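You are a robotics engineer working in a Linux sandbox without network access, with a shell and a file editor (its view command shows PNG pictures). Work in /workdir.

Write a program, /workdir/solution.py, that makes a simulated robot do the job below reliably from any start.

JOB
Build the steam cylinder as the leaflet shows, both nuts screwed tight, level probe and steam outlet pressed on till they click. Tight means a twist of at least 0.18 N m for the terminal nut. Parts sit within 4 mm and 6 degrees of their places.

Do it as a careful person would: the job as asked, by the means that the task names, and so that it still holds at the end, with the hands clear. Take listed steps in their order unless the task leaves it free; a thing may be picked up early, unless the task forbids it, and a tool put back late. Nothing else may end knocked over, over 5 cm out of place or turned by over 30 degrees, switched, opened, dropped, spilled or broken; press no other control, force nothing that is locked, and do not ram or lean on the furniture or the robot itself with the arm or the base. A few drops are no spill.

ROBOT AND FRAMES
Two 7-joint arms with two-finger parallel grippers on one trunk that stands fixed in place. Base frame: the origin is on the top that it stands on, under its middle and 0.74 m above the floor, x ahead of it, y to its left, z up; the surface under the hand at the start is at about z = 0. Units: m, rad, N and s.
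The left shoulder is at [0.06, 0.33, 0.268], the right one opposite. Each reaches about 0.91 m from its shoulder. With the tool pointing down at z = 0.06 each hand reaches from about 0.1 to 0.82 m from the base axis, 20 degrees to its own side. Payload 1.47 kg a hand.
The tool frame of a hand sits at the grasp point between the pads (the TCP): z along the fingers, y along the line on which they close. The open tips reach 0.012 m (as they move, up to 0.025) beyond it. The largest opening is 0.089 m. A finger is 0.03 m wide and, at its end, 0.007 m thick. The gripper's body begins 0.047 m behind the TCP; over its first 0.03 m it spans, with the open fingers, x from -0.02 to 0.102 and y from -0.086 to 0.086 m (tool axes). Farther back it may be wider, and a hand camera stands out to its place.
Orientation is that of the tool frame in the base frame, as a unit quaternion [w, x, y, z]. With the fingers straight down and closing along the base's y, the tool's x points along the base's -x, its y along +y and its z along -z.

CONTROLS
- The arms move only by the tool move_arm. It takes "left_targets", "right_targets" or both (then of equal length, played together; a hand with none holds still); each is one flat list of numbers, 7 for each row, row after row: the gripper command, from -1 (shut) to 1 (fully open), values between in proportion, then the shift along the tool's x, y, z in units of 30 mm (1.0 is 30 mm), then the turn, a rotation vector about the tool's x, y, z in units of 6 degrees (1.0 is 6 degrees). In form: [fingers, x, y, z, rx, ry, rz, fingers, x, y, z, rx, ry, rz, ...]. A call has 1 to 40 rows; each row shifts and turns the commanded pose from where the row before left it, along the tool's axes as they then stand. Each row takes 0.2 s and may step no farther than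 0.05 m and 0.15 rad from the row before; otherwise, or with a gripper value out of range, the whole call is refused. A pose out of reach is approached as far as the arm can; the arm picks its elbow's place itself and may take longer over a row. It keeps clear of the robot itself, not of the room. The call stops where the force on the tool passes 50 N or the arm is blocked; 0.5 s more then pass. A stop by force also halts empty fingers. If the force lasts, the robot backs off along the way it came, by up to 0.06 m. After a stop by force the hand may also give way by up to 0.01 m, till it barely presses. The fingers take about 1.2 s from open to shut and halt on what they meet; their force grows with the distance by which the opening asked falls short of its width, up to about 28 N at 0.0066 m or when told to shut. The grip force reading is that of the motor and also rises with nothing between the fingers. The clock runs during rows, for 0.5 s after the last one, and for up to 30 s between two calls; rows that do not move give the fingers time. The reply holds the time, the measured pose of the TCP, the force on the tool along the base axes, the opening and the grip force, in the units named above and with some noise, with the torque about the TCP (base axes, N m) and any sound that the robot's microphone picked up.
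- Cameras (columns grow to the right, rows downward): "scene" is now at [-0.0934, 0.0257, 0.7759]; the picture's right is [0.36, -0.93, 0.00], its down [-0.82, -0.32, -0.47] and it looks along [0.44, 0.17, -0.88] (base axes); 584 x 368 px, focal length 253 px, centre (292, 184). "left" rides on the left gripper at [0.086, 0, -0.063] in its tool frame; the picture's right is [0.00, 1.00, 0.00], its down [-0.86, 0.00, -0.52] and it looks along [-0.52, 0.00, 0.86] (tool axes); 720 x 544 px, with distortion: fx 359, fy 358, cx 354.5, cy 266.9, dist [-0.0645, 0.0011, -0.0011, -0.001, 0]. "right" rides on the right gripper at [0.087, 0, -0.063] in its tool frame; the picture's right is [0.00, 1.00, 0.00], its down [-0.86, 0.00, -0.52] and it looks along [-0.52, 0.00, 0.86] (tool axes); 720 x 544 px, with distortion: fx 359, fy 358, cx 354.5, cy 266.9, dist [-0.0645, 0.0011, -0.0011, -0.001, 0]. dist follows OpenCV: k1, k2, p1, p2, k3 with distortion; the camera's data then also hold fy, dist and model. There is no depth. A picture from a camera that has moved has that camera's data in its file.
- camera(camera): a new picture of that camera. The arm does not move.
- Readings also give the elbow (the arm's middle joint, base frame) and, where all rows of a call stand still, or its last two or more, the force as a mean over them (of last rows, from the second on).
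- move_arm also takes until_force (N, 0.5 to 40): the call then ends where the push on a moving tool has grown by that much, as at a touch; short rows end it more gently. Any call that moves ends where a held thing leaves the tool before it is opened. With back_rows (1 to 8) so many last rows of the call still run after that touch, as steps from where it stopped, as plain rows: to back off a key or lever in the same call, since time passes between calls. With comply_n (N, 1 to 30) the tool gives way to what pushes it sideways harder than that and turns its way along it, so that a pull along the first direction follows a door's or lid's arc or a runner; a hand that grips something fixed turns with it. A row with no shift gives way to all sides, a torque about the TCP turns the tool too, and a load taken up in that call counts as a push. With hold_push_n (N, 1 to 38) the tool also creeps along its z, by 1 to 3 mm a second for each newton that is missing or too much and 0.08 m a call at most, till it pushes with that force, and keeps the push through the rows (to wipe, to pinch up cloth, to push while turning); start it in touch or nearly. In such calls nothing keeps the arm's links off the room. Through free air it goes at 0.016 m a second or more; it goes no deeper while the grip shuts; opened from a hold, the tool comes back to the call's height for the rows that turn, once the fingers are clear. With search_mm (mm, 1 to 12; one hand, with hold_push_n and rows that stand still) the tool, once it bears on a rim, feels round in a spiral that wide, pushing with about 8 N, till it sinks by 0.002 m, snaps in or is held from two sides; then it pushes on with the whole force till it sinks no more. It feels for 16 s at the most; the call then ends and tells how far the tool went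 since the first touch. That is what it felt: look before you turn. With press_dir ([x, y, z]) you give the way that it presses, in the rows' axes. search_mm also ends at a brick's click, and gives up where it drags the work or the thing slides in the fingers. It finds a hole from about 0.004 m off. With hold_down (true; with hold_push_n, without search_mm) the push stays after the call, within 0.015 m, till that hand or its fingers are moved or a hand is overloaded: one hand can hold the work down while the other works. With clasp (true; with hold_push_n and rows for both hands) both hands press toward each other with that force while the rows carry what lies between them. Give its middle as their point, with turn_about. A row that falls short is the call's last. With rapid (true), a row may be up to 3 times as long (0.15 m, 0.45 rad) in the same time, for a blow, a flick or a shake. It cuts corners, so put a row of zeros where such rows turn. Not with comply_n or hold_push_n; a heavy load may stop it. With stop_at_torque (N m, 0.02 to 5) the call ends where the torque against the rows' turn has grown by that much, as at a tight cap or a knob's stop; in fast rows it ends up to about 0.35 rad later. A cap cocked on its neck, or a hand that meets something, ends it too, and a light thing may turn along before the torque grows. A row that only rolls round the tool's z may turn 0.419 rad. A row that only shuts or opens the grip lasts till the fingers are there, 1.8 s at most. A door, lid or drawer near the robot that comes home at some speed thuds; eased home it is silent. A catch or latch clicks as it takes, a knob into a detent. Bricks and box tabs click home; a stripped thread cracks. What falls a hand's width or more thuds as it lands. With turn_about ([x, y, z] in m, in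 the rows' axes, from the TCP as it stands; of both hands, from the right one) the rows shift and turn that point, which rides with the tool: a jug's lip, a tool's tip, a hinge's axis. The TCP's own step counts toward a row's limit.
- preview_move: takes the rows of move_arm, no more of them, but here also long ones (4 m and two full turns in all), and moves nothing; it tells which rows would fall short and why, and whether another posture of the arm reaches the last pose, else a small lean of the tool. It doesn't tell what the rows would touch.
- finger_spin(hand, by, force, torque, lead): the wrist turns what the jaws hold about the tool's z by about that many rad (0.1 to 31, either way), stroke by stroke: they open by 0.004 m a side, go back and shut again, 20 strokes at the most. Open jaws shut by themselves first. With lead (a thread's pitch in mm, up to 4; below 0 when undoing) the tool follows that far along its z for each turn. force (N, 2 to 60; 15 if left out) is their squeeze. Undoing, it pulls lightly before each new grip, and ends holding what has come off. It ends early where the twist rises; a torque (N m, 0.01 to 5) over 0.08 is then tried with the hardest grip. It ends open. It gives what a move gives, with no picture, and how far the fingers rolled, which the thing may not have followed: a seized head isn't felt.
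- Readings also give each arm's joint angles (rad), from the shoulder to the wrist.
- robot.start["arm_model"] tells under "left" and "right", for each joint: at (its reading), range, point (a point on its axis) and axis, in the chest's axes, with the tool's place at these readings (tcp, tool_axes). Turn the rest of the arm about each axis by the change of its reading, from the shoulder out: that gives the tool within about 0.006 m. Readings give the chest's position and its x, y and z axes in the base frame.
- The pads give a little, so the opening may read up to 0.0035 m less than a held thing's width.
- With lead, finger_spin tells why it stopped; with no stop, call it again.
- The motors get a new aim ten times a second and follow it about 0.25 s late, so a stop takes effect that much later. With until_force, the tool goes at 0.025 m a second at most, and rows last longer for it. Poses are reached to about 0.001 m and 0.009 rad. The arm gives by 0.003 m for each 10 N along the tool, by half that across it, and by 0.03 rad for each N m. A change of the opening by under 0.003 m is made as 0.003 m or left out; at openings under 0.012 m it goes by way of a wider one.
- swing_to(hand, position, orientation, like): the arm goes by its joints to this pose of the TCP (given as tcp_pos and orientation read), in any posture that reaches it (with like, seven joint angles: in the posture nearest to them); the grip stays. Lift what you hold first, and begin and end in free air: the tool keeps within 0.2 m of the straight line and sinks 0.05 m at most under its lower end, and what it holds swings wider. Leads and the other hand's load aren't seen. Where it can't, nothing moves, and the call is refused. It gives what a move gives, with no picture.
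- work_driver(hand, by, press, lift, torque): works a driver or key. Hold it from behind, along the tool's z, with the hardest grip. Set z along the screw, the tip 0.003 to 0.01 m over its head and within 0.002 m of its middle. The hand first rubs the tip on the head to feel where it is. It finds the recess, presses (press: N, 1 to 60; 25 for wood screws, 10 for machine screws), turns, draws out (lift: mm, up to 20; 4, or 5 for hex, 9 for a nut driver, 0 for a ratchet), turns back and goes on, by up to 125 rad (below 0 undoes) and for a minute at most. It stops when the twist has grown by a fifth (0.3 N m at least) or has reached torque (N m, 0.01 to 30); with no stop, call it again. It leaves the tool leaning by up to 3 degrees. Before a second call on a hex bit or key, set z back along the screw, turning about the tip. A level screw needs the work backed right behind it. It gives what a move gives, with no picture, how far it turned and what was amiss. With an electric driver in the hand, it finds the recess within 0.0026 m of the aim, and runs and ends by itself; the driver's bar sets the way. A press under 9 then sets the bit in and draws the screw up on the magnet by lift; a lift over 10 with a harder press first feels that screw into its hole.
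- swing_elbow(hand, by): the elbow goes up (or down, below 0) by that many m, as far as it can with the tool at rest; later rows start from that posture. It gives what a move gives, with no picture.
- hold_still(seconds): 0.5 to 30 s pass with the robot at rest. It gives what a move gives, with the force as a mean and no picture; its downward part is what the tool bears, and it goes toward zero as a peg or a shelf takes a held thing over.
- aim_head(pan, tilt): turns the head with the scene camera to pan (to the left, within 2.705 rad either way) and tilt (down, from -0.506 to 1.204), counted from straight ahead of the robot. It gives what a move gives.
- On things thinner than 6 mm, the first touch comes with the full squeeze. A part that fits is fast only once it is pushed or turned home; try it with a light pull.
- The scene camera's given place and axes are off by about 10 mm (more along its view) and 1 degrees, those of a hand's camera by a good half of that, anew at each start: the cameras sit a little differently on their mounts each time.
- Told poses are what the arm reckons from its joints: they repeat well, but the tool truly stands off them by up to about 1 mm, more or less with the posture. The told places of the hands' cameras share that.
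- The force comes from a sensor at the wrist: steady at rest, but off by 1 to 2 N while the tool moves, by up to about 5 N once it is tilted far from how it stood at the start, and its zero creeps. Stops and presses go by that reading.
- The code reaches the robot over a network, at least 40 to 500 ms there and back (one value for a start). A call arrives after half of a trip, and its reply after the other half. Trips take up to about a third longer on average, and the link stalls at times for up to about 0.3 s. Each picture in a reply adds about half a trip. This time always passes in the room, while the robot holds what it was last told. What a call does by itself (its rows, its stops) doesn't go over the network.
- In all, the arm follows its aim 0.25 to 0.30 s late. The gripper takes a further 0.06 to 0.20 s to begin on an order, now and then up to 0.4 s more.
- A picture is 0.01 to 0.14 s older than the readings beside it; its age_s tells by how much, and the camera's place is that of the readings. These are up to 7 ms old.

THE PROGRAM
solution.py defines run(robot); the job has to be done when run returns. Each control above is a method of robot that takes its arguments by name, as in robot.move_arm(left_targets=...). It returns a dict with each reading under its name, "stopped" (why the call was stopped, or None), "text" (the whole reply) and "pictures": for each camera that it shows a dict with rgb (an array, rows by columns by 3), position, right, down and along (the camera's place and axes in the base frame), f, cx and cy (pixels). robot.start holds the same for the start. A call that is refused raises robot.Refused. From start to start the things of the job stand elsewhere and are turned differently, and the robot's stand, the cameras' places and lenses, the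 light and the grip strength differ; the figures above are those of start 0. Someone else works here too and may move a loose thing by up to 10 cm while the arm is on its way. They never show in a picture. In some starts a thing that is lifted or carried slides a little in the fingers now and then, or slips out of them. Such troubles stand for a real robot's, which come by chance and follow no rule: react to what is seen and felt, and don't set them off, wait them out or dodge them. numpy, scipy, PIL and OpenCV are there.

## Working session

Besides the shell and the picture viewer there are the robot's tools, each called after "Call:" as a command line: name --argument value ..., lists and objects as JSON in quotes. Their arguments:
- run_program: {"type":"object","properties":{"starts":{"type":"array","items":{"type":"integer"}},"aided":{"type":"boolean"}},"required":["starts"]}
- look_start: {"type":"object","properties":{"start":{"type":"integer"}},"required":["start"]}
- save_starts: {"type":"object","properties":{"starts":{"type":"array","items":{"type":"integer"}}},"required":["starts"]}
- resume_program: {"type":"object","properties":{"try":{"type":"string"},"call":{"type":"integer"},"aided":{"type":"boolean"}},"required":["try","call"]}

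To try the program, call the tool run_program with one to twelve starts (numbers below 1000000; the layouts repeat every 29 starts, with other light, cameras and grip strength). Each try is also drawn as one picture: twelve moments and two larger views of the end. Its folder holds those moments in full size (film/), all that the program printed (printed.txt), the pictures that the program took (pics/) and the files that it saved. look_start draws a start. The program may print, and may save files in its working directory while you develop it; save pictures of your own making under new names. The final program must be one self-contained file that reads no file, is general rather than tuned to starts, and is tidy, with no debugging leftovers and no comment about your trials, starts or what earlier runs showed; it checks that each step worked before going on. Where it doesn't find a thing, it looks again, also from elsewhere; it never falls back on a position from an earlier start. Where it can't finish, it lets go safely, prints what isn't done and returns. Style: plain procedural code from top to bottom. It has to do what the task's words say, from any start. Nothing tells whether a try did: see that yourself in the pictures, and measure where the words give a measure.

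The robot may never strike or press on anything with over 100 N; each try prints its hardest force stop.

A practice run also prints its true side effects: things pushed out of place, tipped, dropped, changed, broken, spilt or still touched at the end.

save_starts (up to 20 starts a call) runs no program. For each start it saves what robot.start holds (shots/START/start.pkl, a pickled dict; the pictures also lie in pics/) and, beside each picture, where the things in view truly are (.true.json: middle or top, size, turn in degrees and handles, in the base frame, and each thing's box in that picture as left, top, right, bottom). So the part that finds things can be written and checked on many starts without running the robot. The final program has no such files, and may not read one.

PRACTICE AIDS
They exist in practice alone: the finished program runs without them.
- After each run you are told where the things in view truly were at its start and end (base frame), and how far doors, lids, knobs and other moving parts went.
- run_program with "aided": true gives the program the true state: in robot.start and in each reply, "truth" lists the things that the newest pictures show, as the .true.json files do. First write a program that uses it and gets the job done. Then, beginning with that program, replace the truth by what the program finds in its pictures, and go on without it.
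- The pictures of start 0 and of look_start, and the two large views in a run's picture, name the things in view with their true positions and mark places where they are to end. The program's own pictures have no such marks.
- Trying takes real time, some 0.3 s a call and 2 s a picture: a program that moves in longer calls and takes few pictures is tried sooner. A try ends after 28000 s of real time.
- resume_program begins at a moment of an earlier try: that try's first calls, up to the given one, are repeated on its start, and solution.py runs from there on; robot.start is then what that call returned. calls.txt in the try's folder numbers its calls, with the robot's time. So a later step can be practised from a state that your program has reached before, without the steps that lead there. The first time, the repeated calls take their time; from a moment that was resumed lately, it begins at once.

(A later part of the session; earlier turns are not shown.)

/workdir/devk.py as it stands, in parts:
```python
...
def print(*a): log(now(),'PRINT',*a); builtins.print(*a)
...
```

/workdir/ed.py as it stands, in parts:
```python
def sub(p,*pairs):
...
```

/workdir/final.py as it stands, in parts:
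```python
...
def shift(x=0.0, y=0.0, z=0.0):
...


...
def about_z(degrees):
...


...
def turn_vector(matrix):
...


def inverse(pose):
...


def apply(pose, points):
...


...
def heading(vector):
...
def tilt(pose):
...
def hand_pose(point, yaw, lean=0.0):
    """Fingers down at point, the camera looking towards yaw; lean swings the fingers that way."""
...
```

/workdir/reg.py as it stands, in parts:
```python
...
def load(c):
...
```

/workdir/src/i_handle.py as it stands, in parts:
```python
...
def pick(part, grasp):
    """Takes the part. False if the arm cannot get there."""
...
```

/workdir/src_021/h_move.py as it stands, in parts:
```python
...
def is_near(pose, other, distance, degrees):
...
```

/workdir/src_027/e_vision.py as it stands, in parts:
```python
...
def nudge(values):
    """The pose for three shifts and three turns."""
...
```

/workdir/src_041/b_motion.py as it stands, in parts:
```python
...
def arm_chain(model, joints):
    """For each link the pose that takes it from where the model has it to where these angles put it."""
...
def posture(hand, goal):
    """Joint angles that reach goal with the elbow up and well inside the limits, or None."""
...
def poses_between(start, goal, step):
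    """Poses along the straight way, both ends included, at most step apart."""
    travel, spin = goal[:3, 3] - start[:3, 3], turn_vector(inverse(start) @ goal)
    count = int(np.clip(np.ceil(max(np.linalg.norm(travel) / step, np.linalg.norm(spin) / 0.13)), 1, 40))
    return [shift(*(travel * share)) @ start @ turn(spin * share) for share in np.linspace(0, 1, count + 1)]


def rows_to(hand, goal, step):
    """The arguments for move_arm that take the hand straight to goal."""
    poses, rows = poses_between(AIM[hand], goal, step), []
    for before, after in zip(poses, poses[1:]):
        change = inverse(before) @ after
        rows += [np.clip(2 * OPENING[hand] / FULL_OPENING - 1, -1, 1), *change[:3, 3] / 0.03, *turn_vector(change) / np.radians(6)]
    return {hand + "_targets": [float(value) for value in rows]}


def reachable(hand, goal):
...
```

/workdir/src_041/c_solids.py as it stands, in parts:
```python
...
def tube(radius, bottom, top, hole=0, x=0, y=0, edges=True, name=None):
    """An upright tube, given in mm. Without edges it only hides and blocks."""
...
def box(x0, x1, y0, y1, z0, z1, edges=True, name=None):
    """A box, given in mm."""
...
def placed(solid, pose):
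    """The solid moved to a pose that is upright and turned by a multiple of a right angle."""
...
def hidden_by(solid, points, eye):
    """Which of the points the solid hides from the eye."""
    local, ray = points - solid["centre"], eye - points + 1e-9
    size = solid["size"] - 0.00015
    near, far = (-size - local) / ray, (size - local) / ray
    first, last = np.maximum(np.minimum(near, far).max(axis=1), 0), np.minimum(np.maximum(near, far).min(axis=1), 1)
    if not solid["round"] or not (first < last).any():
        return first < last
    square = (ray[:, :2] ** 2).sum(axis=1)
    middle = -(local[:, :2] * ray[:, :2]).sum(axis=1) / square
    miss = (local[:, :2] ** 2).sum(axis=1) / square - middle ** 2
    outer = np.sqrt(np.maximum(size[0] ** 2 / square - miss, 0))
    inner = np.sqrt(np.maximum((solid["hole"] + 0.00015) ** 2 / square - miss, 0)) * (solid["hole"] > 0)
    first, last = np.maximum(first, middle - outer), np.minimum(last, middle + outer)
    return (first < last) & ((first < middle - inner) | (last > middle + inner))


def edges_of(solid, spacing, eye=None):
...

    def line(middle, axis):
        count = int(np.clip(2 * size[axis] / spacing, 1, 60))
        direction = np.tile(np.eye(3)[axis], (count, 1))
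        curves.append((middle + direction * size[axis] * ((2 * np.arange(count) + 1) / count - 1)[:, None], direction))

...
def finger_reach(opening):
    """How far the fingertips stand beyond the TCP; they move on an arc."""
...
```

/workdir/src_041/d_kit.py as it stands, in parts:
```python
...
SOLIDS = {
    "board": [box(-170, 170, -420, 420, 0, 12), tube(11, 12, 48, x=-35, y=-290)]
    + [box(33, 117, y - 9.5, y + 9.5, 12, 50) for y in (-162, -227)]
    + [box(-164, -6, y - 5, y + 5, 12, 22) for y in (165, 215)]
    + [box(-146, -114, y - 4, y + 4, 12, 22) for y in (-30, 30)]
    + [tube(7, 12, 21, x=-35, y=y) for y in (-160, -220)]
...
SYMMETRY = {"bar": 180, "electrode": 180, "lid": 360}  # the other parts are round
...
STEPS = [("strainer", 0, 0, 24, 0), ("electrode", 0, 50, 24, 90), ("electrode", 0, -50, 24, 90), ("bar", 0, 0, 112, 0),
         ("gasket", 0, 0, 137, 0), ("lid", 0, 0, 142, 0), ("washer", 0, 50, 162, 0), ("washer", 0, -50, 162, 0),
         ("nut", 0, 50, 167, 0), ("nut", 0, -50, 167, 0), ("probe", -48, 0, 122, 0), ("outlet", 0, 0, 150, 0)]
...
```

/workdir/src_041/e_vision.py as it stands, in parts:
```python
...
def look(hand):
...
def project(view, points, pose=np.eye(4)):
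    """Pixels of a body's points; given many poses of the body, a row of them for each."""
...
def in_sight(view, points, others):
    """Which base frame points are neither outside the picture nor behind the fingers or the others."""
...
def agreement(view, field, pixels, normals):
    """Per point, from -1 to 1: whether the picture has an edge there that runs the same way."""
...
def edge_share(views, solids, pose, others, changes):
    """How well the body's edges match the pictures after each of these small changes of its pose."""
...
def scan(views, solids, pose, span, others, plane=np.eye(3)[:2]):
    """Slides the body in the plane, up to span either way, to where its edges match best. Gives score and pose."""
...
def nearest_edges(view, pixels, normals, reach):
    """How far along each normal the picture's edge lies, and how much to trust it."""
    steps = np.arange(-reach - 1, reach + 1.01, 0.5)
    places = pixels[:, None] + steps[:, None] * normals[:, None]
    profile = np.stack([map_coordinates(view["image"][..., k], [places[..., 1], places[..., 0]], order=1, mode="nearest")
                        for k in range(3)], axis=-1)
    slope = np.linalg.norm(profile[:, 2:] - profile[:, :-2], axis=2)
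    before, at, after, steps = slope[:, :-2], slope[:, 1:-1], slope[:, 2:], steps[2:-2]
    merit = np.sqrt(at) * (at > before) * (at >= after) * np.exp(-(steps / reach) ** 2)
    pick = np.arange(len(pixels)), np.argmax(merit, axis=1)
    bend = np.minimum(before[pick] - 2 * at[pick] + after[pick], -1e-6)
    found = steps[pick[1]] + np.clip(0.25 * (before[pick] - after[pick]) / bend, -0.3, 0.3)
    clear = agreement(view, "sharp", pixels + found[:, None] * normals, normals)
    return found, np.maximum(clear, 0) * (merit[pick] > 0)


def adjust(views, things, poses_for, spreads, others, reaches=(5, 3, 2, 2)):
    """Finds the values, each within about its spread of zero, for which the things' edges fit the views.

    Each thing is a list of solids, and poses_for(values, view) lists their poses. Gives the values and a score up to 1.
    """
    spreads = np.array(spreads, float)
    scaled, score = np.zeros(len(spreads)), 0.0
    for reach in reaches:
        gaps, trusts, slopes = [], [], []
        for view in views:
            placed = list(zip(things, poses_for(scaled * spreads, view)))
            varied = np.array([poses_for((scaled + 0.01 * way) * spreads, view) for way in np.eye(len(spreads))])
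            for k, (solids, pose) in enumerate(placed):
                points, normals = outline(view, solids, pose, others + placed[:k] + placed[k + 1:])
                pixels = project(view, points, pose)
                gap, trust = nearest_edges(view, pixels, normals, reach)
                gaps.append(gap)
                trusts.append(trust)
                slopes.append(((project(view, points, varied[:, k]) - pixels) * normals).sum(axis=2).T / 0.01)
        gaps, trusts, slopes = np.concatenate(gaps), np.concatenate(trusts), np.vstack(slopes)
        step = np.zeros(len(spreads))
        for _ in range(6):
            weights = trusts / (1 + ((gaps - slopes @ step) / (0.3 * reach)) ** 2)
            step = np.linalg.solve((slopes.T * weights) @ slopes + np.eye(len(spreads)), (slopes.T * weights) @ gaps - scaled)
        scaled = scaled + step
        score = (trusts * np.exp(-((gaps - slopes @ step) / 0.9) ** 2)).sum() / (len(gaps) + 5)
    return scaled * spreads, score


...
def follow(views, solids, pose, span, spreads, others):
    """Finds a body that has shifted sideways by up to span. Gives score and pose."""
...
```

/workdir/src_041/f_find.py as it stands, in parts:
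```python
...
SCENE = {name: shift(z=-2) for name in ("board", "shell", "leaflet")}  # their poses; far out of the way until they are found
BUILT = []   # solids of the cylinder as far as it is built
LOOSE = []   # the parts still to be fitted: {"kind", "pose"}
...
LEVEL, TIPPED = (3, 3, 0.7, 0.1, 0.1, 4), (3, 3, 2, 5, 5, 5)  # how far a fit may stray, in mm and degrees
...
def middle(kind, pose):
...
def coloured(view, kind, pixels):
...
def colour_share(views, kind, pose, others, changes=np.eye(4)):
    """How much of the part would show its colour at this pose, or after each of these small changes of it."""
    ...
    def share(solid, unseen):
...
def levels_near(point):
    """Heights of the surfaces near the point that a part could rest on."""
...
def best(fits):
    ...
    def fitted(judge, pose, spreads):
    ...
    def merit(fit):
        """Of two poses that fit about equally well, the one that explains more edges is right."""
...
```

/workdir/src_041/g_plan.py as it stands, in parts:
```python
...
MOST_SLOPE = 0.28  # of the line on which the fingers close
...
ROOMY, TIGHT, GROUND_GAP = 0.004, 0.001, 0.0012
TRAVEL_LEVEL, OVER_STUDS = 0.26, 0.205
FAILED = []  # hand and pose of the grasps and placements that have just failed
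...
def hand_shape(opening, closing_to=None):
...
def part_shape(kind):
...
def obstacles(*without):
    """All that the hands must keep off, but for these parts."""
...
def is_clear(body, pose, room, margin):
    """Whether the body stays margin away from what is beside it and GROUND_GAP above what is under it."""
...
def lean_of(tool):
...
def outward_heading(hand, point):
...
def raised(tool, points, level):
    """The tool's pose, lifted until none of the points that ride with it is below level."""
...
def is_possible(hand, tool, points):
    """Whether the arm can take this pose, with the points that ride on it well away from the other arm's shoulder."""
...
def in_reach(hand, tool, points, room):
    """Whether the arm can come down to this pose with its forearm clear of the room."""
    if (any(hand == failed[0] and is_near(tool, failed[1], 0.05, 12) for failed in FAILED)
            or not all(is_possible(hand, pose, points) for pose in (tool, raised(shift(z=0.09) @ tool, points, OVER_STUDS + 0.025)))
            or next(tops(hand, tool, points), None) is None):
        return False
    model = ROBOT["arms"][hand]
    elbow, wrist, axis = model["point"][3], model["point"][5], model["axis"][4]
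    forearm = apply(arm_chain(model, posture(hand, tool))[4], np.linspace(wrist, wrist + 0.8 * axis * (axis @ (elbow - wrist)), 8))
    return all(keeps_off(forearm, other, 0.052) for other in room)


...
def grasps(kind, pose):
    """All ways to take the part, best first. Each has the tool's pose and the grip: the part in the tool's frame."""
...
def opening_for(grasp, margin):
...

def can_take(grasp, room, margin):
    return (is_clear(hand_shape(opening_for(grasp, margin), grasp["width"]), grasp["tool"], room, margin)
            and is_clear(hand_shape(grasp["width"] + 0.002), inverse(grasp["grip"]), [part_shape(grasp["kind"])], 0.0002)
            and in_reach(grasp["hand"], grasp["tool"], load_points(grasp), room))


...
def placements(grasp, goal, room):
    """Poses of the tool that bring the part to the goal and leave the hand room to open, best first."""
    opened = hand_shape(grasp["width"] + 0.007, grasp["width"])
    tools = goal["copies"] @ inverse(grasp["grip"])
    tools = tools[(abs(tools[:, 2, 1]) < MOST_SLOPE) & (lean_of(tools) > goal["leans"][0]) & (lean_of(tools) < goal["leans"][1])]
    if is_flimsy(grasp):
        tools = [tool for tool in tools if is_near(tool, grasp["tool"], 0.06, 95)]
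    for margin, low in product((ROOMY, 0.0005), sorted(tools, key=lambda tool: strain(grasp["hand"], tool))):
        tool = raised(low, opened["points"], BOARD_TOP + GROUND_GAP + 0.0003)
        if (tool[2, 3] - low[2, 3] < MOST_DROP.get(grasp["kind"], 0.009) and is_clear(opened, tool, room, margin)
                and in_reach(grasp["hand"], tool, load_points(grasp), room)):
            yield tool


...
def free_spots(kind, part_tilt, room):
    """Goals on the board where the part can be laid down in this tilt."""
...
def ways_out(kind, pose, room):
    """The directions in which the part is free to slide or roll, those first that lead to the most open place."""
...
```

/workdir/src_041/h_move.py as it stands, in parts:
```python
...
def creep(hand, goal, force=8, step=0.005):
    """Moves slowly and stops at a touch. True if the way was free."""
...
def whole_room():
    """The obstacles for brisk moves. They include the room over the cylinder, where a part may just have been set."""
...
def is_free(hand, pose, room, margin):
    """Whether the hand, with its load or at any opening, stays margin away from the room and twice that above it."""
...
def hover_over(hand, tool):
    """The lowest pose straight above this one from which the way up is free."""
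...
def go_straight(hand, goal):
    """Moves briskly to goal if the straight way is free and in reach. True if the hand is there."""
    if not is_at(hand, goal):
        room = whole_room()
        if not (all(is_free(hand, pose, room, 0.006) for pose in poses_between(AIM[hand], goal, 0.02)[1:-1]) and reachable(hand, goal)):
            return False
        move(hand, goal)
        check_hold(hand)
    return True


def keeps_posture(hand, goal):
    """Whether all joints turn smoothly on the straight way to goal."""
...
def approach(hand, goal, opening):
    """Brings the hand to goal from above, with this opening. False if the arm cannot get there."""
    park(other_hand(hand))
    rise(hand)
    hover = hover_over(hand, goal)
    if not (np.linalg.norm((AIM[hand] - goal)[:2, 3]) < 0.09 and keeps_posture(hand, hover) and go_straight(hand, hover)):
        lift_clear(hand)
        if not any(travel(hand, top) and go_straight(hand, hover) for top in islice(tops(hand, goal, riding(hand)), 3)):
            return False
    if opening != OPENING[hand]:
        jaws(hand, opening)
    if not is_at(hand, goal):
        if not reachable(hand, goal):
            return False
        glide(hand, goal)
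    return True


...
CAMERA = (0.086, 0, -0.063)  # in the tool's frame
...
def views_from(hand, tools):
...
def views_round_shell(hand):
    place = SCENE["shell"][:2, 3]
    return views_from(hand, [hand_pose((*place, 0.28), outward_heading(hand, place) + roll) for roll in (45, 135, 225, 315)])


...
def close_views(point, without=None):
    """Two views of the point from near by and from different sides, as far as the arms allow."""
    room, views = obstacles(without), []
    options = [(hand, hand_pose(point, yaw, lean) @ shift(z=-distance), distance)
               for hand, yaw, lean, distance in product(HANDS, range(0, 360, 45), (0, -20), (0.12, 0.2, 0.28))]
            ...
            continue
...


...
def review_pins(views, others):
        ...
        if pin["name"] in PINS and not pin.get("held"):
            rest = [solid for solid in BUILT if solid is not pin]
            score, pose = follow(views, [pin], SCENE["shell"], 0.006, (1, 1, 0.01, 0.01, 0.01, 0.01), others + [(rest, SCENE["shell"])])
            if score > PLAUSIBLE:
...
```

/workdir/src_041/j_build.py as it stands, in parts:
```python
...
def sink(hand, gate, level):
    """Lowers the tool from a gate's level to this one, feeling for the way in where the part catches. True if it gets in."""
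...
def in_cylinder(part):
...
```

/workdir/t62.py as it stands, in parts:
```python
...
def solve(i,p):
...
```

```bash
cd /workdir; awk 'length>120' final.py | wc -l; python3 - <<'E'
import ast,re
s=open('final.py').read()
t=ast.parse(s)
names=[]
for n in t.body:
    if isinstance(n,ast.FunctionDef): names.append(n.name)
    elif isinstance(n,ast.Assign):
        for x in ast.walk(n.targets[0]):
            if isinstance(x,ast.Name): names.append(x.id)
    elif isinstance(n,(ast.Import,ast.ImportFrom)):
        names+= [(a.asname or a.name) for a in n.names]
loads=[x.id for x in ast.walk(t) if isinstance(x,ast.Name) and isinstance(x.ctx,ast.Load)]
print([n for n in names if n not in loads])
# unused locals/params
for f in ast.walk(t):
    if isinstance(f,ast.FunctionDef):
        st={x.id for x in ast.walk(f) if isinstance(x,ast.Name) and isinstance(x.ctx,ast.Store)}|{a.arg for a in f.args.args}
        ld={x.id for x in ast.walk(f) if isinstance(x,ast.Name) and isinstance(x.ctx,ast.Load)}
        u=st-ld-{'_'}
        if u: print(f.name,u)
        sh=st&set(names)
        if sh: print('  shadows',f.name,sh)
E
for f in src/*.py; do awk -v f=$f 'length>120{print f":"FNR": "$0}' $f; done
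```

```text
52
['run']
  shadows poses_between {'travel'}
  shadows hidden_by {'middle'}
  shadows nearest_edges {'pick'}
  shadows adjust {'placed'}
  shadows line {'middle'}
src/b_motion.py:74:         if (joints > model["range"][:, 0] + 0.08).all() and (joints < model["range"][:, 1] - 0.08).all() and joints[5] > 0.2:
src/b_motion.py:91:         rows += [np.clip(2 * OPENING[hand] / FULL_OPENING - 1, -1, 1), *change[:3, 3] / 0.03, *turn_vector(change) / np.radians(6)]
src/d_kit.py:25:     "electrode": [tube(6.65, 78.5, 117.2, name="collar"), tube(2.85, 117.2, 159.4, name="stud"), box(-1.1, 1.1, -30, 30, 0, 86.4)],
src/d_kit.py:28:     "lid": [tube(75.6, 0, 5.6), tube(12, 5.6, 24, hole=8.8, name="boss"), tube(8.9, 5.6, 13.7, hole=4.8, x=-48, name="boss")]
src/e_vision.py:22:             "image": cv2.GaussianBlur(image, (0, 0), 0.7), "sharp": edge_field(image, 0.8), "soft": edge_field(image, 1.6)}
src/e_vision.py:106:     profile = np.stack([map_coordinates(view["image"][..., k], [places[..., 1], places[..., 0]], order=1, mode="nearest")
src/e_vision.py:141:             step = np.linalg.solve((slopes.T * weights) @ slopes + np.eye(len(spreads)), (slopes.T * weights) @ gaps - scaled)
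src/f_find.py:4: SCENE = {name: shift(z=-2) for name in ("board", "shell", "leaflet")}  # their poses; far out of the way until they are found
src/f_find.py:58:         hits = np.hstack([coloured(view, kind, project(view, points[in_sight(view, apply(pose, points), others)], changes @ pose))
src/f_find.py:63:     return np.min([share(SOLIDS[kind][0], 0)] + [share(solid, 1) for solid in SOLIDS[kind] if solid["name"] == "peg"], axis=0)
src/f_find.py:154:         merits = edge_share(views, SOLIDS[kind], pose, others, changes) + colour_share(views, kind, pose, others, changes) / 2
src/f_find.py:183:         other = max((fitted(by_colour, pose @ about_z(angle), TIPPED) for angle in range(0, SYMMETRY.get(kind, 1), 6)), key=merit)
src/f_find.py:197:     votes = sum(coloured(view, kind, project(view, points)) & view["ground"] for view in views) / (sum(view["ground"] for view in views) + 0.3)
src/f_find.py:253:     """Measures where the leaflet leans behind the board. If that fails, it is taken to stand well into the work area."""
src/f_find.py:262:         return [SCENE[name] @ nudge([x, y, 0, 0, 0, angle]) for name, (x, y, angle) in zip(names, values[6:].reshape(-1, 3))]
src/f_find.py:275:     """Measures the camera's mount, the shell and the board, from views all round the shell and others. Gives the score."""
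src/f_find.py:278:         _, pose = best(scan([view], SOLIDS["shell"], shift(z=z) @ SCENE["shell"], 0.024, []) for z in np.linspace(-0.016, 0.016, 9))
src/f_find.py:285:     _, SCENE["board"] = best(scan(round_views, SOLIDS["board"], SCENE["shell"] @ about_z(angle), 0.006, [(SOLIDS["shell"], SCENE["shell"])])
src/g_plan.py:6:     """A place for the pads, in mm. They close along its y; the tips pass it by depth, or by least when they lean. Rank 0 is best."""
src/g_plan.py:34: MOST_DROP = {"washer": 0.02, "gasket": 0.014}  # how far above the board these may be let go, if the fingers stand out below them
src/g_plan.py:49:             "centres": np.array([solid["centre"] for solid in solids]), "sizes": np.array([solid["size"] for solid in solids])}
src/g_plan.py:76:     near = (body["centres"] + body["sizes"] + margin > local.min(axis=0)) & (body["centres"] - body["sizes"] - margin < local.max(axis=0))
src/g_plan.py:126:             or not all(is_possible(hand, pose, points) for pose in (tool, raised(shift(z=0.09) @ tool, points, OVER_STUDS + 0.025)))
src/g_plan.py:131:     forearm = apply(arm_chain(model, posture(hand, tool))[4], np.linspace(wrist, wrist + 0.8 * axis * (axis @ (elbow - wrist)), 8))
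src/g_plan.py:149:     options = [(across, min(place["depth"], (headroom - GROUND_GAP - 0.0003 - 0.015 * abs(sine) + across * sine) / cosine))
src/g_plan.py:160:     levels = sorted(levels_near(middle(kind, pose)), key=lambda level: abs(level - bottom))[:2] + [0] * int(bottom > 0.03)
src/g_plan.py:192:             and is_clear(hand_shape(grasp["width"] + 0.002), inverse(grasp["grip"]), [part_shape(grasp["kind"])], 0.0002)
src/g_plan.py:197:     """Whether only a corner of the pads holds a nut; that is good for turning it over on the spot, but not for carrying it."""
src/g_plan.py:209:     tools = tools[(abs(tools[:, 2, 1]) < MOST_SLOPE) & (lean_of(tools) > goal["leans"][0]) & (lean_of(tools) < goal["leans"][1])]
src/g_plan.py:247:         spots = (spot for spot in free_spots(kind, part_tilt, room) if np.linalg.norm((spot["pose"] - part["pose"])[:3, 3]) > 0.01
src/g_plan.py:266:             ways.append((sum(can_take(grasp, room, ROOMY) for grasp in grasps(kind, free[-1])[:240:3]), way, len(free) * 0.01))
src/g_plan.py:271:     """Ways to draw the part out by the shut fingertips on its top: the hand, the tool's two poses and the part's new one."""
src/g_plan.py:274:     for (way, distance), lean, crown, side, hand in product(ways_out(kind, pose, room), (0, 15, 30, 45), crowns, (-1, 1), HANDS):
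src/g_plan.py:275:         start = hand_pose(crown + 0.005 * way, heading(way) + 90 + 90 * side, side * lean) @ shift(-0.015 * side, 0, -finger_reach(0))
src/g_plan.py:279:         if all(is_clear(hand_shape(0), shift(z=-0.002) @ tool, room, TIGHT) and in_reach(hand, tool, hand_shape(0)["points"], room)
src/h_move.py:68:         if not (all(is_free(hand, pose, room, 0.006) for pose in poses_between(AIM[hand], goal, 0.02)[1:-1]) and reachable(hand, goal)):
src/h_move.py:116:     if not (np.linalg.norm((AIM[hand] - goal)[:2, 3]) < 0.09 and keeps_posture(hand, hover) and go_straight(hand, hover)):
src/h_move.py:147:     return views_from(hand, [hand_pose((*place, 0.28), outward_heading(hand, place) + roll) for roll in (45, 135, 225, 315)])
src/h_move.py:179:         hidden = any(hidden_by(solid, apply(inverse(pose), [point + 0.006 * UP]), apply(inverse(pose) @ tool, CAMERA))[0]
src/h_move.py:182:         if not hidden and is_clear(opened, shift(z=-0.02) @ tool, room, 0.012) and in_reach(hand, tool, opened["points"], room):
src/h_move.py:205:     known += [apply(SCENE["shell"], np.array(step[1:4]) / 1000) for step in STEPS if step[0] == part["kind"] and step[2]]
src/h_move.py:245:             score, pose = follow(views, [pin], SCENE["shell"], 0.006, (1, 1, 0.01, 0.01, 0.01, 0.01), others + [(rest, SCENE["shell"])])
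src/i_handle.py:12:     score, pose = follow([look(hand)], SOLIDS[kind], part["pose"], 0.005, (1.5, 1.5, 0.01, 0.01, 0.01, 0.01), bodies(part))
src/i_handle.py:54:         return agreement(view, "sharp", project(view, points, asides @ pose), normals).sum(axis=1).max() / (len(points) + 5)
src/i_handle.py:69:         _, pose = scan([view], solids, shift(z=-slide) @ view["tool"] @ grasp["planned"], 0.0015, others, level_pad[:3, 1:3].T)
src/i_handle.py:106:     """Looks closely at a part that is in the way of gripping this one, and lays it aside. True if the way is then free."""
src/i_handle.py:120:     """Draws a part that cannot be gripped where it lies into the open, with a light press on its top. True if it did."""
src/j_build.py:29:     """Lowers the tool from a gate's level to this one, feeling for the way in where the part catches. True if it gets in."""
src/j_build.py:54:         if not (sink(hand, above[2, 3], below[2, 3] + 0.006) and creep(hand, shift(*(below - above)[:2, 3]) @ AIM[hand], 10)):
src/j_build.py:111:     options = [(hand, hand_pose(grip_point, outward_heading(hand, pose[:3, 3]) + roll - 180)) for hand in HANDS for roll in (75, 105)]
src/j_build.py:164:     part = min((part for part in LOOSE if part["kind"] == kind), key=lambda part: (not in_cylinder(part), tilt(part["pose"])), default=None)
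src/j_build.py:226:     print("Not done: " + ", ".join(step[0] for step in STEPS[done:]) if STEPS[done:] else "The steam cylinder is built.")
```

```bash
cd /workdir; cat > tidy1.py <<'E'
from ed import sub
sub('b_motion.py',
('''        if (joints > model["range"][:, 0] + 0.08).all() and (joints < model["range"][:, 1] - 0.08).all() and joints[5] > 0.2:
''','''        lowest, highest = model["range"].T
        if (joints > lowest + 0.08).all() and (joints < highest - 0.08).all() and joints[5] > 0.2:
'''),
('''    poses, rows = poses_between(AIM[hand], goal, step), []
''','''    poses, rows = poses_between(AIM[hand], goal, step), []
    command = np.clip(2 * OPENING[hand] / FULL_OPENING - 1, -1, 1)
'''),
('''        rows += [np.clip(2 * OPENING[hand] / FULL_OPENING - 1, -1, 1), *change''','''        rows += [command, *change'''),
('''    travel, spin = goal[:3, 3] - start[:3, 3], turn_vector(inverse(start) @ goal)
    count = int(np.clip(np.ceil(max(np.linalg.norm(travel) / step, np.linalg.norm(spin) / 0.13)), 1, 40))
    return [shift(*(travel * share))''','''    way, spin = goal[:3, 3] - start[:3, 3], turn_vector(inverse(start) @ goal)
    count = int(np.clip(np.ceil(max(np.linalg.norm(way) / step, np.linalg.norm(spin) / 0.13)), 1, 40))
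    return [shift(*(way * share))'''))
sub('c_solids.py',
('''    middle = -(local[:, :2] * ray[:, :2]).sum(axis=1) / square
    miss = (local[:, :2] ** 2).sum(axis=1) / square - middle ** 2
''','''    closest = -(local[:, :2] * ray[:, :2]).sum(axis=1) / square
    miss = (local[:, :2] ** 2).sum(axis=1) / square - closest ** 2
'''),
('''    first, last = np.maximum(first, middle - outer), np.minimum(last, middle + outer)
    return (first < last) & ((first < middle - inner) | (last > middle + inner))''',
'''    first, last = np.maximum(first, closest - outer), np.minimum(last, closest + outer)
    return (first < last) & ((first < closest - inner) | (last > closest + inner))'''),
('def line(middle, axis):','def line(centre, axis):'),
('curves.append((middle + direction','curves.append((centre + direction'))
sub('d_kit.py',
('''name="stud"), box(-1.1, 1.1, -30, 30, 0, 86.4)],''','''name="stud"),
                  box(-1.1, 1.1, -30, 30, 0, 86.4)],'''),
('''name="boss"), tube(8.9, 5.6, 13.7, hole=4.8, x=-48, name="boss")]
    + [tube''','''name="boss"),
            tube(8.9, 5.6, 13.7, hole=4.8, x=-48, name="boss")]
    + [tube'''))
sub('e_vision.py',
('''            "image": cv2.GaussianBlur(image, (0, 0), 0.7), "sharp"''','''            "image": cv2.GaussianBlur(image, (0, 0), 0.7),
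            "sharp"'''),
('''    profile = np.stack([map_coordinates(view["image"][..., k], [places[..., 1], places[..., 0]], order=1, mode="nearest")
                        for k in range(3)], axis=-1)''','''    profile = np.stack([map_coordinates(channel, [places[..., 1], places[..., 0]], order=1, mode="nearest")
                        for channel in np.moveaxis(view["image"], -1, 0)], axis=-1)'''),
('''    pick = np.arange(len(pixels)), np.argmax(merit, axis=1)
    bend = np.minimum(before[pick] - 2 * at[pick] + after[pick], -1e-6)
    found = steps[pick[1]] + np.clip(0.25 * (before[pick] - after[pick]) / bend, -0.3, 0.3)''',
'''    peak = np.arange(len(pixels)), np.argmax(merit, axis=1)
    bend = np.minimum(before[peak] - 2 * at[peak] + after[peak], -1e-6)
    found = steps[peak[1]] + np.clip(0.25 * (before[peak] - after[peak]) / bend, -0.3, 0.3)'''),
('(merit[pick] > 0)','(merit[peak] > 0)'),
('placed = list(zip(things','posed = list(zip(things'),
('in enumerate(placed):','in enumerate(posed):'),
('others + placed[:k] + placed[k + 1:]','others + posed[:k] + posed[k + 1:]'),
('''            weights = trusts / (1 + ((gaps - slopes @ step) / (0.3 * reach)) ** 2)
            step = np.linalg.solve((slopes.T * weights) @ slopes + np.eye(len(spreads)), (slopes.T * weights) @ gaps - scaled)''',
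'''            weighted = slopes.T * (trusts / (1 + ((gaps - slopes @ step) / (0.3 * reach)) ** 2))
            step = np.linalg.solve(weighted @ slopes + np.eye(len(spreads)), weighted @ gaps - scaled)'''))
sub('f_find.py',
('''SCENE = {name: shift(z=-2) for name in ("board", "shell", "leaflet")}  # their poses; far out of the way until they are found''',
'''SCENE = {name: shift(z=-2) for name in ("board", "shell", "leaflet")}  # their poses; out of the way until found'''),
('''        hits = np.hstack([coloured(view, kind, project(view, points[in_sight(view, apply(pose, points), others)], changes @ pose))
                          for view in views])''',
'''        shown = [(view, points[in_sight(view, apply(pose, points), others)]) for view in views]
        hits = np.hstack([coloured(view, kind, project(view, seen, changes @ pose)) for view, seen in shown])'''),
('''    return np.min([share(SOLIDS[kind][0], 0)] + [share(solid, 1) for solid in SOLIDS[kind] if solid["name"] == "peg"], axis=0)''',
'''    pegs = [share(solid, 1) for solid in SOLIDS[kind] if solid["name"] == "peg"]
    return np.min([share(SOLIDS[kind][0], 0)] + pegs, axis=0)'''),
('''        merits = edge_share(views, SOLIDS[kind], pose, others, changes) + colour_share(views, kind, pose, others, changes) / 2''',
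'''        merits = (edge_share(views, SOLIDS[kind], pose, others, changes)
                  + colour_share(views, kind, pose, others, changes) / 2)'''),
('''        other = max((fitted(by_colour, pose @ about_z(angle), TIPPED) for angle in range(0, SYMMETRY.get(kind, 1), 6)), key=merit)''',
'''        angles = range(0, SYMMETRY.get(kind, 1), 6)
        other = max((fitted(by_colour, pose @ about_z(angle), TIPPED) for angle in angles), key=merit)'''),
('''    votes = sum(coloured(view, kind, project(view, points)) & view["ground"] for view in views) / (sum(view["ground"] for view in views) + 0.3)''',
'''    votes = (sum(coloured(view, kind, project(view, points)) & view["ground"] for view in views)
             / (sum(view["ground"] for view in views) + 0.3))'''),
('''        return [SCENE[name] @ nudge([x, y, 0, 0, 0, angle]) for name, (x, y, angle) in zip(names, values[6:].reshape(-1, 3))]''',
'''        changes = values[6:].reshape(-1, 3)
        return [SCENE[name] @ nudge([x, y, 0, 0, 0, angle]) for name, (x, y, angle) in zip(names, changes)]'''),
('''"""Measures the camera's mount, the shell and the board, from views all round the shell and others. Gives the score."""''',
'''"""Measures the camera's mount, the shell and the board from views round the shell and others. Gives the score."""'''),
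('''        _, pose = best(scan([view], SOLIDS["shell"], shift(z=z) @ SCENE["shell"], 0.024, []) for z in np.linspace(-0.016, 0.016, 9))''',
'''        _, pose = best(scan([view], SOLIDS["shell"], shift(z=z) @ SCENE["shell"], 0.024, [])
                       for z in np.linspace(-0.016, 0.016, 9))'''),
('''    _, SCENE["board"] = best(scan(round_views, SOLIDS["board"], SCENE["shell"] @ about_z(angle), 0.006, [(SOLIDS["shell"], SCENE["shell"])])
''','''    shell = [(SOLIDS["shell"], SCENE["shell"])]
    _, SCENE["board"] = best(scan(round_views, SOLIDS["board"], SCENE["shell"] @ about_z(angle), 0.006, shell)
'''))
sub('g_plan.py',
('''    """A place for the pads, in mm. They close along its y; the tips pass it by depth, or by least when they lean. Rank 0 is best."""''',
'''    """A place for the pads, in mm; rank 0 is best.

    They close along its y. The tips pass it by depth, or by least when they lean.
    """'''),
('''MOST_DROP = {"washer": 0.02, "gasket": 0.014}  # how far above the board these may be let go, if the fingers stand out below them''',
'''
# How far above the board these may be let go, if the fingers stand out below them.
MOST_DROP = {"washer": 0.02, "gasket": 0.014}'''),
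('''for solid in solids]), "sizes": np.array''','''for solid in solids]),
            "sizes": np.array'''),
('''    near = (body["centres"] + body["sizes"] + margin > local.min(axis=0)) & (body["centres"] - body["sizes"] - margin < local.max(axis=0))''',
'''    near = ((body["centres"] + body["sizes"] + margin > local.min(axis=0))
            & (body["centres"] - body["sizes"] - margin < local.max(axis=0)))'''),
('''    if (any(hand == failed[0] and is_near(tool, failed[1], 0.05, 12) for failed in FAILED)
            or not all(is_possible(hand, pose, points) for pose in (tool, raised(shift(z=0.09) @ tool, points, OVER_STUDS + 0.025)))
''','''    if (any(hand == failed[0] and is_near(tool, failed[1], 0.05, 12) for failed in FAILED)
            or not is_possible(hand, tool, points)
            or not is_possible(hand, raised(shift(z=0.09) @ tool, points, OVER_STUDS + 0.025), points)
'''),
('''    forearm = apply(arm_chain(model, posture(hand, tool))[4], np.linspace(wrist, wrist + 0.8 * axis * (axis @ (elbow - wrist)), 8))''',
'''    along = np.linspace(wrist, wrist + 0.8 * axis * (axis @ (elbow - wrist)), 8)
    forearm = apply(arm_chain(model, posture(hand, tool))[4], along)'''),
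('''    options = [(across, min(place["depth"], (headroom - GROUND_GAP - 0.0003 - 0.015 * abs(sine) + across * sine) / cosine))
''','''    spare = headroom - GROUND_GAP - 0.0003 - 0.015 * abs(sine)
    options = [(across, min(place["depth"], (spare + across * sine) / cosine))
'''),
('''    levels = sorted(levels_near(middle(kind, pose)), key=lambda level: abs(level - bottom))[:2] + [0] * int(bottom > 0.03)''',
'''    levels = sorted(levels_near(middle(kind, pose)), key=lambda level: abs(level - bottom))[:2]
    levels += [0] * int(bottom > 0.03)'''),
('''def can_take(grasp, room, margin):
    return (is_clear(hand_shape(opening_for(grasp, margin), grasp["width"]), grasp["tool"], room, margin)
            and is_clear(hand_shape(grasp["width"] + 0.002), inverse(grasp["grip"]), [part_shape(grasp["kind"])], 0.0002)''',
'''def can_take(grasp, room, margin):
    """Whether the hand fits round the part, clear of the room, and the arm gets there."""
    part = [part_shape(grasp["kind"])]
    return (is_clear(hand_shape(opening_for(grasp, margin), grasp["width"]), grasp["tool"], room, margin)
            and is_clear(hand_shape(grasp["width"] + 0.002), inverse(grasp["grip"]), part, 0.0002)'''),
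('''"""Whether only a corner of the pads holds a nut; that is good for turning it over on the spot, but not for carrying it."""''',
'''"""Whether only a corner of the pads holds a nut; that will do to turn it over on the spot, but not to carry it."""'''),
('''    tools = goal["copies"] @ inverse(grasp["grip"])
    tools = tools[(abs(tools[:, 2, 1]) < MOST_SLOPE) & (lean_of(tools) > goal["leans"][0]) & (lean_of(tools) < goal["leans"][1])]''',
'''    tools, (lowest, highest) = goal["copies"] @ inverse(grasp["grip"]), goal["leans"]
    tools = tools[(abs(tools[:, 2, 1]) < MOST_SLOPE) & (lean_of(tools) > lowest) & (lean_of(tools) < highest)]'''),
('''        spots = (spot for spot in free_spots(kind, part_tilt, room) if np.linalg.norm((spot["pose"] - part["pose"])[:3, 3]) > 0.01
''','''        spots = (spot for spot in free_spots(kind, part_tilt, room)
                 if np.linalg.norm((spot["pose"] - part["pose"])[:3, 3]) > 0.01
'''),
('''            ways.append((sum(can_take(grasp, room, ROOMY) for grasp in grasps(kind, free[-1])[:240:3]), way, len(free) * 0.01))''',
'''            openness = sum(can_take(grasp, room, ROOMY) for grasp in grasps(kind, free[-1])[:240:3])
            ways.append((openness, way, len(free) * 0.01))'''),
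('''"""Ways to draw the part out by the shut fingertips on its top: the hand, the tool's two poses and the part's new one."""''',
'''"""Ways to draw the part out by the shut fingertips on its top: the hand, its two poses and the part's new one."""'''),
('''    for (way, distance), lean, crown, side, hand in product(ways_out(kind, pose, room), (0, 15, 30, 45), crowns, (-1, 1), HANDS):
        start = hand_pose(crown + 0.005 * way, heading(way) + 90 + 90 * side, side * lean) @ shift(-0.015 * side, 0, -finger_reach(0))
''','''    ways, shut = ways_out(kind, pose, room), hand_shape(0)
    for (way, distance), lean, crown, side, hand in product(ways, (0, 15, 30, 45), crowns, (-1, 1), HANDS):
        corner = hand_pose(crown + 0.005 * way, heading(way) + 90 + 90 * side, side * lean)
        start = corner @ shift(-0.015 * side, 0, -finger_reach(0))
'''),
('''        if all(is_clear(hand_shape(0), shift(z=-0.002) @ tool, room, TIGHT) and in_reach(hand, tool, hand_shape(0)["points"], room)''',
'''        if all(is_clear(shut, shift(z=-0.002) @ tool, room, TIGHT) and in_reach(hand, tool, shut["points"], room)'''))
sub('h_move.py',
('''        room = whole_room()
        if not (all(is_free(hand, pose, room, 0.006) for pose in poses_between(AIM[hand], goal, 0.02)[1:-1]) and reachable(hand, goal)):''',
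'''        room, way = whole_room(), poses_between(AIM[hand], goal, 0.02)[1:-1]
        if not (all(is_free(hand, pose, room, 0.006) for pose in way) and reachable(hand, goal)):'''),
('''    hover = hover_over(hand, goal)
    if not (np.linalg.norm((AIM[hand] - goal)[:2, 3]) < 0.09 and keeps_posture(hand, hover) and go_straight(hand, hover)):''',
'''    hover, near = hover_over(hand, goal), np.linalg.norm((AIM[hand] - goal)[:2, 3]) < 0.09
    if not (near and keeps_posture(hand, hover) and go_straight(hand, hover)):'''),
('''    place = SCENE["shell"][:2, 3]
    return views_from(hand, [hand_pose((*place, 0.28), outward_heading(hand, place) + roll) for roll in (45, 135, 225, 315)])''',
'''    place = SCENE["shell"][:3, 3]
    yaws = outward_heading(hand, place) + np.array([45, 135, 225, 315])
    return views_from(hand, [hand_pose((*place[:2], 0.28), yaw) for yaw in yaws])'''),
('''        hidden = any(hidden_by(solid, apply(inverse(pose), [point + 0.006 * UP]), apply(inverse(pose) @ tool, CAMERA))[0]
                     for solids, pose in bodies(without) for solid in solids)
        opened = hand_shape(FULL_OPENING)
        if not hidden and is_clear(opened, shift(z=-0.02) @ tool, room, 0.012) and in_reach(hand, tool, opened["points"], room):
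''','''        hidden = any(hidden_by(solid, apply(inverse(pose), [crown]), apply(inverse(pose) @ tool, CAMERA))[0]
                     for solids, pose in bodies(without) for solid in solids)
        if (not hidden and is_clear(opened, shift(z=-0.02) @ tool, room, 0.012)
                and in_reach(hand, tool, opened["points"], room)):
'''),
('''    room, views = obstacles(without), []
''','''    room, opened, crown, views = obstacles(without), hand_shape(FULL_OPENING), point + 0.006 * UP, []
'''),
('''    known += [apply(SCENE["shell"], np.array(step[1:4]) / 1000) for step in STEPS if step[0] == part["kind"] and step[2]]''',
'''    known += [apply(SCENE["shell"], np.array(step[1:4]) / 1000)
              for step in STEPS if step[0] == part["kind"] and step[2]]'''),
('''            rest = [solid for solid in BUILT if solid is not pin]
            score, pose = follow(views, [pin], SCENE["shell"], 0.006, (1, 1, 0.01, 0.01, 0.01, 0.01), others + [(rest, SCENE["shell"])])''',
'''            rest = [([solid for solid in BUILT if solid is not pin], SCENE["shell"])]
            score, pose = follow(views, [pin], SCENE["shell"], 0.006, (1, 1, 0.01, 0.01, 0.01, 0.01), others + rest)'''))
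sub('i_handle.py',
('''    score, pose = follow([look(hand)], SOLIDS[kind], part["pose"], 0.005, (1.5, 1.5, 0.01, 0.01, 0.01, 0.01), bodies(part))''',
'''    spreads = (1.5, 1.5, 0.01, 0.01, 0.01, 0.01)
    score, pose = follow([look(hand)], SOLIDS[kind], part["pose"], 0.005, spreads, bodies(part))'''),
('''        return agreement(view, "sharp", project(view, points, asides @ pose), normals).sum(axis=1).max() / (len(points) + 5)''',
'''        matches = agreement(view, "sharp", project(view, points, asides @ pose), normals)
        return matches.sum(axis=1).max() / (len(points) + 5)'''),
('''        _, pose = scan([view], solids, shift(z=-slide) @ view["tool"] @ grasp["planned"], 0.0015, others, level_pad[:3, 1:3].T)''',
'''        guess = shift(z=-slide) @ view["tool"] @ grasp["planned"]
        _, pose = scan([view], solids, guess, 0.0015, others, level_pad[:3, 1:3].T)'''),
('''"""Looks closely at a part that is in the way of gripping this one, and lays it aside. True if the way is then free."""''',
'''"""Lays aside a part that is in the way of gripping this one. True if the way is then free."""'''),
('''"""Draws a part that cannot be gripped where it lies into the open, with a light press on its top. True if it did."""''',
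'''"""Draws a part that cannot be gripped into the open, with a light press on its top. True if it did."""'''))
sub('j_build.py',
('''"""Lowers the tool from a gate's level to this one, feeling for the way in where the part catches. True if it gets in."""''',
'''"""Lowers the tool from a gate's level to this one, feeling its way where the part catches. True if it gets in."""'''),
('''        if not (sink(hand, above[2, 3], below[2, 3] + 0.006) and creep(hand, shift(*(below - above)[:2, 3]) @ AIM[hand], 10)):''',
'''        if not (sink(hand, above[2, 3], below[2, 3] + 0.006)
                and creep(hand, shift(*(below - above)[:2, 3]) @ AIM[hand], 10)):'''),
('''    options = [(hand, hand_pose(grip_point, outward_heading(hand, pose[:3, 3]) + roll - 180)) for hand in HANDS for roll in (75, 105)]''',
'''    options = [(hand, hand_pose(grip_point, outward_heading(hand, pose[:3, 3]) + roll - 180))
               for hand in HANDS for roll in (75, 105)]'''),
('''    part = min((part for part in LOOSE if part["kind"] == kind), key=lambda part: (not in_cylinder(part), tilt(part["pose"])), default=None)''',
'''    part = min((part for part in LOOSE if part["kind"] == kind),
               key=lambda part: (not in_cylinder(part), tilt(part["pose"])), default=None)'''),
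('''    print("Not done: " + ", ".join(step[0] for step in STEPS[done:]) if STEPS[done:] else "The steam cylinder is built.")''',
'''    undone = [step[0] for step in STEPS[done:]]
    print("Not done: " + ", ".join(undone) if undone else "The steam cylinder is built.")'''))
E
python3 tidy1.py; for f in src/*.py; do awk -v f=$f 'length>120{print f":"FNR": "$0}' $f; done; cat mock.py | head -120
```

```text
src/f_find.py:257:     """Measures where the leaflet leans behind the board. If that fails, it is taken to stand well into the work area."""
# kinematic mock: control flow and planning only; vision is replaced by the truth
import sys,os,glob,pickle,time
for f in sorted(glob.glob('/workdir/src/*.py')): exec(compile(open(f).read(),f,'exec'))
sys.path.insert(0,'/workdir'); from tab import load
LAY=int(sys.argv[1]); st=pickle.load(open('/workdir/shots/0/start.pkl','rb')); th=load(LAY)
HH={'strainer':108,'electrode':160,'bar':10,'gasket':5,'lid':24,'washer':5,'nut':14,'probe':56,'outlet':46}
src=open('/workdir/t8h.py').read(); exec(src[src.index('NAMES='):src.index('def setup')])
WORLD=[{'kind':k,'pose':true_pose(k,t)} for k,n in NAMES.items() for t in th.get(n,[])]
if os.environ.get('NUDGE'):
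    for p in WORLD:
        if p['kind']=='probe': p['pose']=shift(*eval(os.environ['NUDGE']))@shift(.1685,.1621,.02)@about_z(-52.7)@about_y(90)
SH=shift(*th['cylinder shell'][0]['centre'][:2])
class Robot:
    Refused=type('Refused',(Exception,),{})
    start=st
    def __init__(s): s.p={}; s.w={h:FULL_OPENING for h in HANDS}; s.t=0; s.held={}; s.n=0
    def reply(s,**k):
        r=dict(stopped=None,text='',time_s=s.t,pictures={}); s.n+=1
        for h in HANDS:
            p=s.p.setdefault(h,tool_pose(h)); x,y,z,w=Rotation.from_matrix(p[:3,:3]).as_quat()
            r.update({h+'_tcp_pos':p[:3,3].copy(),h+'_orientation':[w,x,y,z],h+'_gripper_width':s.w[h],h+'_wrist_force':[0,0,0],h+'_joint angles':(lambda j:[0]*7 if j is None else j)(posture(h,p))})
            if h in s.held: s.held[h][0]['pose']=p@s.held[h][1]
        r.update(k); return r
    def preview_move(s,**k): return {'text':'every row is in reach'}
    def swing_to(s,hand,position,orientation,like):
        w,x,y,z=orientation; p=shift(*position); p[:3,:3]=Rotation.from_quat([x,y,z,w]).as_matrix(); s.p[hand]=p; s.t+=2.5; return s.reply()
    def hold_still(s,seconds): s.t+=seconds; return s.reply()
    def camera(s,camera): return s.reply(pictures={camera:st['pictures'][camera]})
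    def finger_spin(s,hand,**k): s.t+=150; return s.reply(stopped='torque',**{'fingers rolled':15})
    def move_arm(s,**k):
        h='left' if 'left_targets' in k else 'right'; rows=np.reshape(k[h+'_targets'],(-1,7)); p=s.p.setdefault(h,tool_pose(h))
        for r in rows:
            assert np.linalg.norm(r[1:4])*.03<=.05 and np.linalg.norm(r[4:])*np.radians(6)<=.15,r
            p=p@shift(*(r[1:4]*.03))@turn(r[4:]*np.radians(6)); s.t+=max(.2,np.linalg.norm(r[1:4])*.03/.025*('until_force' in k))
        s.p[h]=p; s.t+=.8; w=(rows[-1,0]+1)/2*FULL_OPENING
        if w>0: s.held.pop(h,None); s.w[h]=w
        elif h not in s.held:
            s.w[h]=0
            if LAST and is_near(LAST[0]['tool'],p,.004,3):
                g=LAST.pop(); part=near(g['kind'],middle(g['kind'],g['tool']@g['grip'])); s.held[h]=(part,inverse(p)@part['pose']); s.w[h]=g['width']
        return s.reply(text='heard: snap' if 'stop_at_torque' in k else '')
LAST=[]
def near(kind,point): return min((p for p in WORLD if p['kind']==kind),key=lambda p:np.linalg.norm(middle(kind,p['pose'])-point))
def make_view(hand,picture,tool,opening): return dict(lens=None,hand=hand,tool=tool,opening=opening)
def find_leaflet(v): SCENE['leaflet']=SH@shift(.188,th['cylinder leaflet'][0]['centre'][1]-SH[1,3] if 'cylinder leaflet' in th else .22,.005)@about_y(30)
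def find_shell(v): return .6,SH
def calibrate(h,a,b): SCENE.update(shell=SH,board=SH); return .6
def leads(v,kind,n): return [(.5,p['pose']) for p in WORLD if p['kind']==kind and np.linalg.norm((p['pose']-SH)[:2,3])>.08]
def identify(v,kind,point,*a): assert v; return .5,near(kind,point)['pose']
def follow(v,s,pose,*a): assert v; return .5,pose
def refine(v,s,pose,*a): return .5,pose
def by_colour(v,k,f,o): return f
def measure_grip(v,g): return g['grip']
cd0=come_down_on
def come_down_on(part,g):
    print('   %4.0f %3.0fs %s %s y%.0f l%.0f w%.0f'%(ROBOT['robot'].t,time.process_time(),part['kind'],g['hand'],heading(g['tool'][:3,1])-90,lean_of(g['tool']),g.get('width',0)*1000)); LAST[:]=[g] if 'grip' in g else []; return cd0(part,g)
SAVE=False; os.makedirs('/tmp/mk%d'%LAY,exist_ok=True); os.chdir('/tmp/mk%d'%LAY); open('log.txt','w'); open('calls.log','w')
if len(sys.argv)>2:
    mg0=measure_grip
    def measure_grip(v,g): BEST.append(0); return mg0(v,g)
    exec(open('/workdir/devk.py').read())
if os.environ.get('FORCE'):
    tr0=transfers
    def transfers(kind,pose,goals,room,margins): return tr0(kind,pose,goals,room,(0.007,) if kind=='bar' else margins)
r=Robot(); run(r); print('layout',LAY,'robot time %.0f'%r.t,'calls',r.n,'cpu %.0f'%time.process_time())
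```

```bash
cd /workdir; python3 - <<'E'
import glob,pickle,numpy as np
n=0;bad=0
for f in sorted(glob.glob('runs/0[34]*/state00.pkl')):
    S=pickle.load(open(f,'rb'))[2]
    r=np.linalg.inv(S['board'])@S['leaflet']
    n+=1
    fb=abs(r[0,3]-.188)<.001 and abs(r[1,3]-.17)<.0005
    bad+=fb
    if fb or '041' in f: print(f,np.round(r[:3,3]*1000),fb)
print(n,bad)
E
cat off.py | head -60
```

```text
# offline harness
import pickle,glob,time,sys,os
for f in sorted(glob.glob('/workdir/src/*.py')): exec(compile(open(f).read(),f,'exec'))
np.set_printoptions(suppress=True,precision=2,linewidth=170)
def V(d,n):
    p=pickle.load(open('%s/%s.pkl'%(d,n),'rb')); v=make_view(p.get('hand','right'),p['pic'],p['tool'],p['w']); v['truth']=p['truth']; v['name']=n; return v
def T(d,name): return [t for t in pickle.load(open(d+'/all.pkl','rb')) if name in t['name']]
def mm(p): return (p[:3,3]*1000).round(1)
def overlay(v,bodies,others=[],scale=3,pad=15,crop=True,size=None):
    P=[project(v,outline(v,s,pose,others)[0],pose) for s,pose in bodies]; P=np.vstack(P)
    im=v['lens']['rgb'][:,:,::-1]; x0=y0=0
    if crop and len(P):
        x0,y0=np.maximum(P.min(0)-pad,0).astype(int); x1,y1=(P.max(0)+pad).astype(int); im=im[y0:y1,x0:x1]
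    if size: scale=size/max(im.shape[:2])
    im=cv2.resize(im,None,fx=scale,fy=scale,interpolation=cv2.INTER_CUBIC)
    im=(255*(im/255.)**.75).astype(np.uint8)
    for u in P-[x0,y0]: cv2.circle(im,tuple(int(round(((k+.5)*scale-.5)*16)) for k in u),16,(255,0,255),-1,cv2.LINE_AA,4)
    return im
from mont import mont
DS=sorted(glob.glob('/workdir/runs/017_*'))
def fitdims(build,par,free,data,reaches=(3,2,2),sig=1.5):
    """data: list of [views,pose,spreads,others,(mount)]; per-item pose is refitted together with the dimensions"""
    par=dict(par); par0=dict(par)
    def pts(p,sp,eye):
        out=[edges_of(s,sp,eye) for s in build(p) if s['edges']]; return np.vstack([o[0] for o in out]),np.vstack([o[1] for o in out])
    for reach in reaches:
        A=np.eye(len(free))/sig**2*4; b=np.array([(par0[k]-par[k]) for k in free])/sig**2*4; scs=[]
        for it in data:
            views,pose,spreads,others,mount=it; MOUNT.update(mount); solids=build(par)
            sc,pose=refine(views,solids,pose,spreads,others); it[1]=pose; scs.append(sc)
            sp6=np.r_[np.array(spreads[:3])/1000,np.radians(spreads[3:])]; fr=shift(*apply(pose,solids[0]['centre']))
            J=[];g=[];w=[]
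            for v in views:
                cam=camera_pose(v); eye=apply(inverse(pose),cam[:3,3]); sp=4*np.linalg.norm(eye-solids[0]['centre'])/359
                P,D=pts(par,sp,eye); ok=in_sight(v,apply(pose,P),[(solids,pose)]+others); tc=inverse(cam)@pose
                u=project(v,apply(tc,P)); al=unit(project(v,apply(tc,P+1e-4*D))-u); n=np.c_[-al[:,1],al[:,0]]
                cols=[]
                for k in free:
                    for e in (1e-4,-1e-4):
                        Q=pts({**par,k:par[k]+e},sp,eye)[0]
                        if Q.shape==P.shape: break
                    cols.append(((project(v,apply(tc,Q))-u)*n).sum(1)/e)
                for way in np.eye(6): cols.append(((project(v,apply(inverse(cam)@fr@nudge(.01*way*sp6)@inverse(fr)@pose,P))-u)*n).sum(1)/.01)
                gap,tr=nearest_edges(v,u[ok],n[ok],reach); J.append(np.array(cols).T[ok]); g.append(gap); w.append(tr/(1+(gap/(.5*reach))**2))
            J=np.vstack(J);g=np.concatenate(g);w=np.concatenate(w); H=(J.T*w)@J; r=(J.T*w)@g; k=len(free)
            Hi=np.linalg.inv(H[k:,k:]+np.eye(6)); A+=H[:k,:k]-H[:k,k:]@Hi@H[k:,:k]; b+=r[:k]-H[:k,k:]@Hi@r[k:]
        d=np.linalg.solve(A,b)
        for k,x in zip(free,d): par[k]+=x
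    print('score %.2f'%np.mean(scs),{k:(round(float(par[k]),2),round(float(s),2)) for k,s in zip(free,np.sqrt(np.diag(np.linalg.inv(A))))})
    return par
def CAL(d): 
    c=pickle.load(open('cal.pkl','rb')); return {h:c[d,h] for h in HANDS}
HH={'strainer':108,'electrode':160,'bar':10,'gasket':5,'lid':24,'washer':5,'nut':14,'probe':56,'outlet':46}
def compare(kind,pose,truth):
    c=apply(pose,[0,0,HH[kind]/2000]); ts=[t for t in truth if kind in t['name']]
    if not ts: return '%s: no truth'%kind,0
    t=min(ts,key=lambda t:np.linalg.norm(c-t['centre'])); e=(c-t['centre'])*1000
    if t['tilt']>20 and t['tilt']<160: dy=wrapped(heading(pose[:3,2])-t['yaw']-90,180)
    elif kind in('lid','bar','electrode'): dy=wrapped(heading(pose[:3,0])-t['yaw']-(0 if kind=='electrode' else 90),360 if kind=='lid' else 180)
    else: dy=0Traceback (most recent call last):
  File "<stdin>", line 5, in <module>
KeyError: 'leaflet'
```

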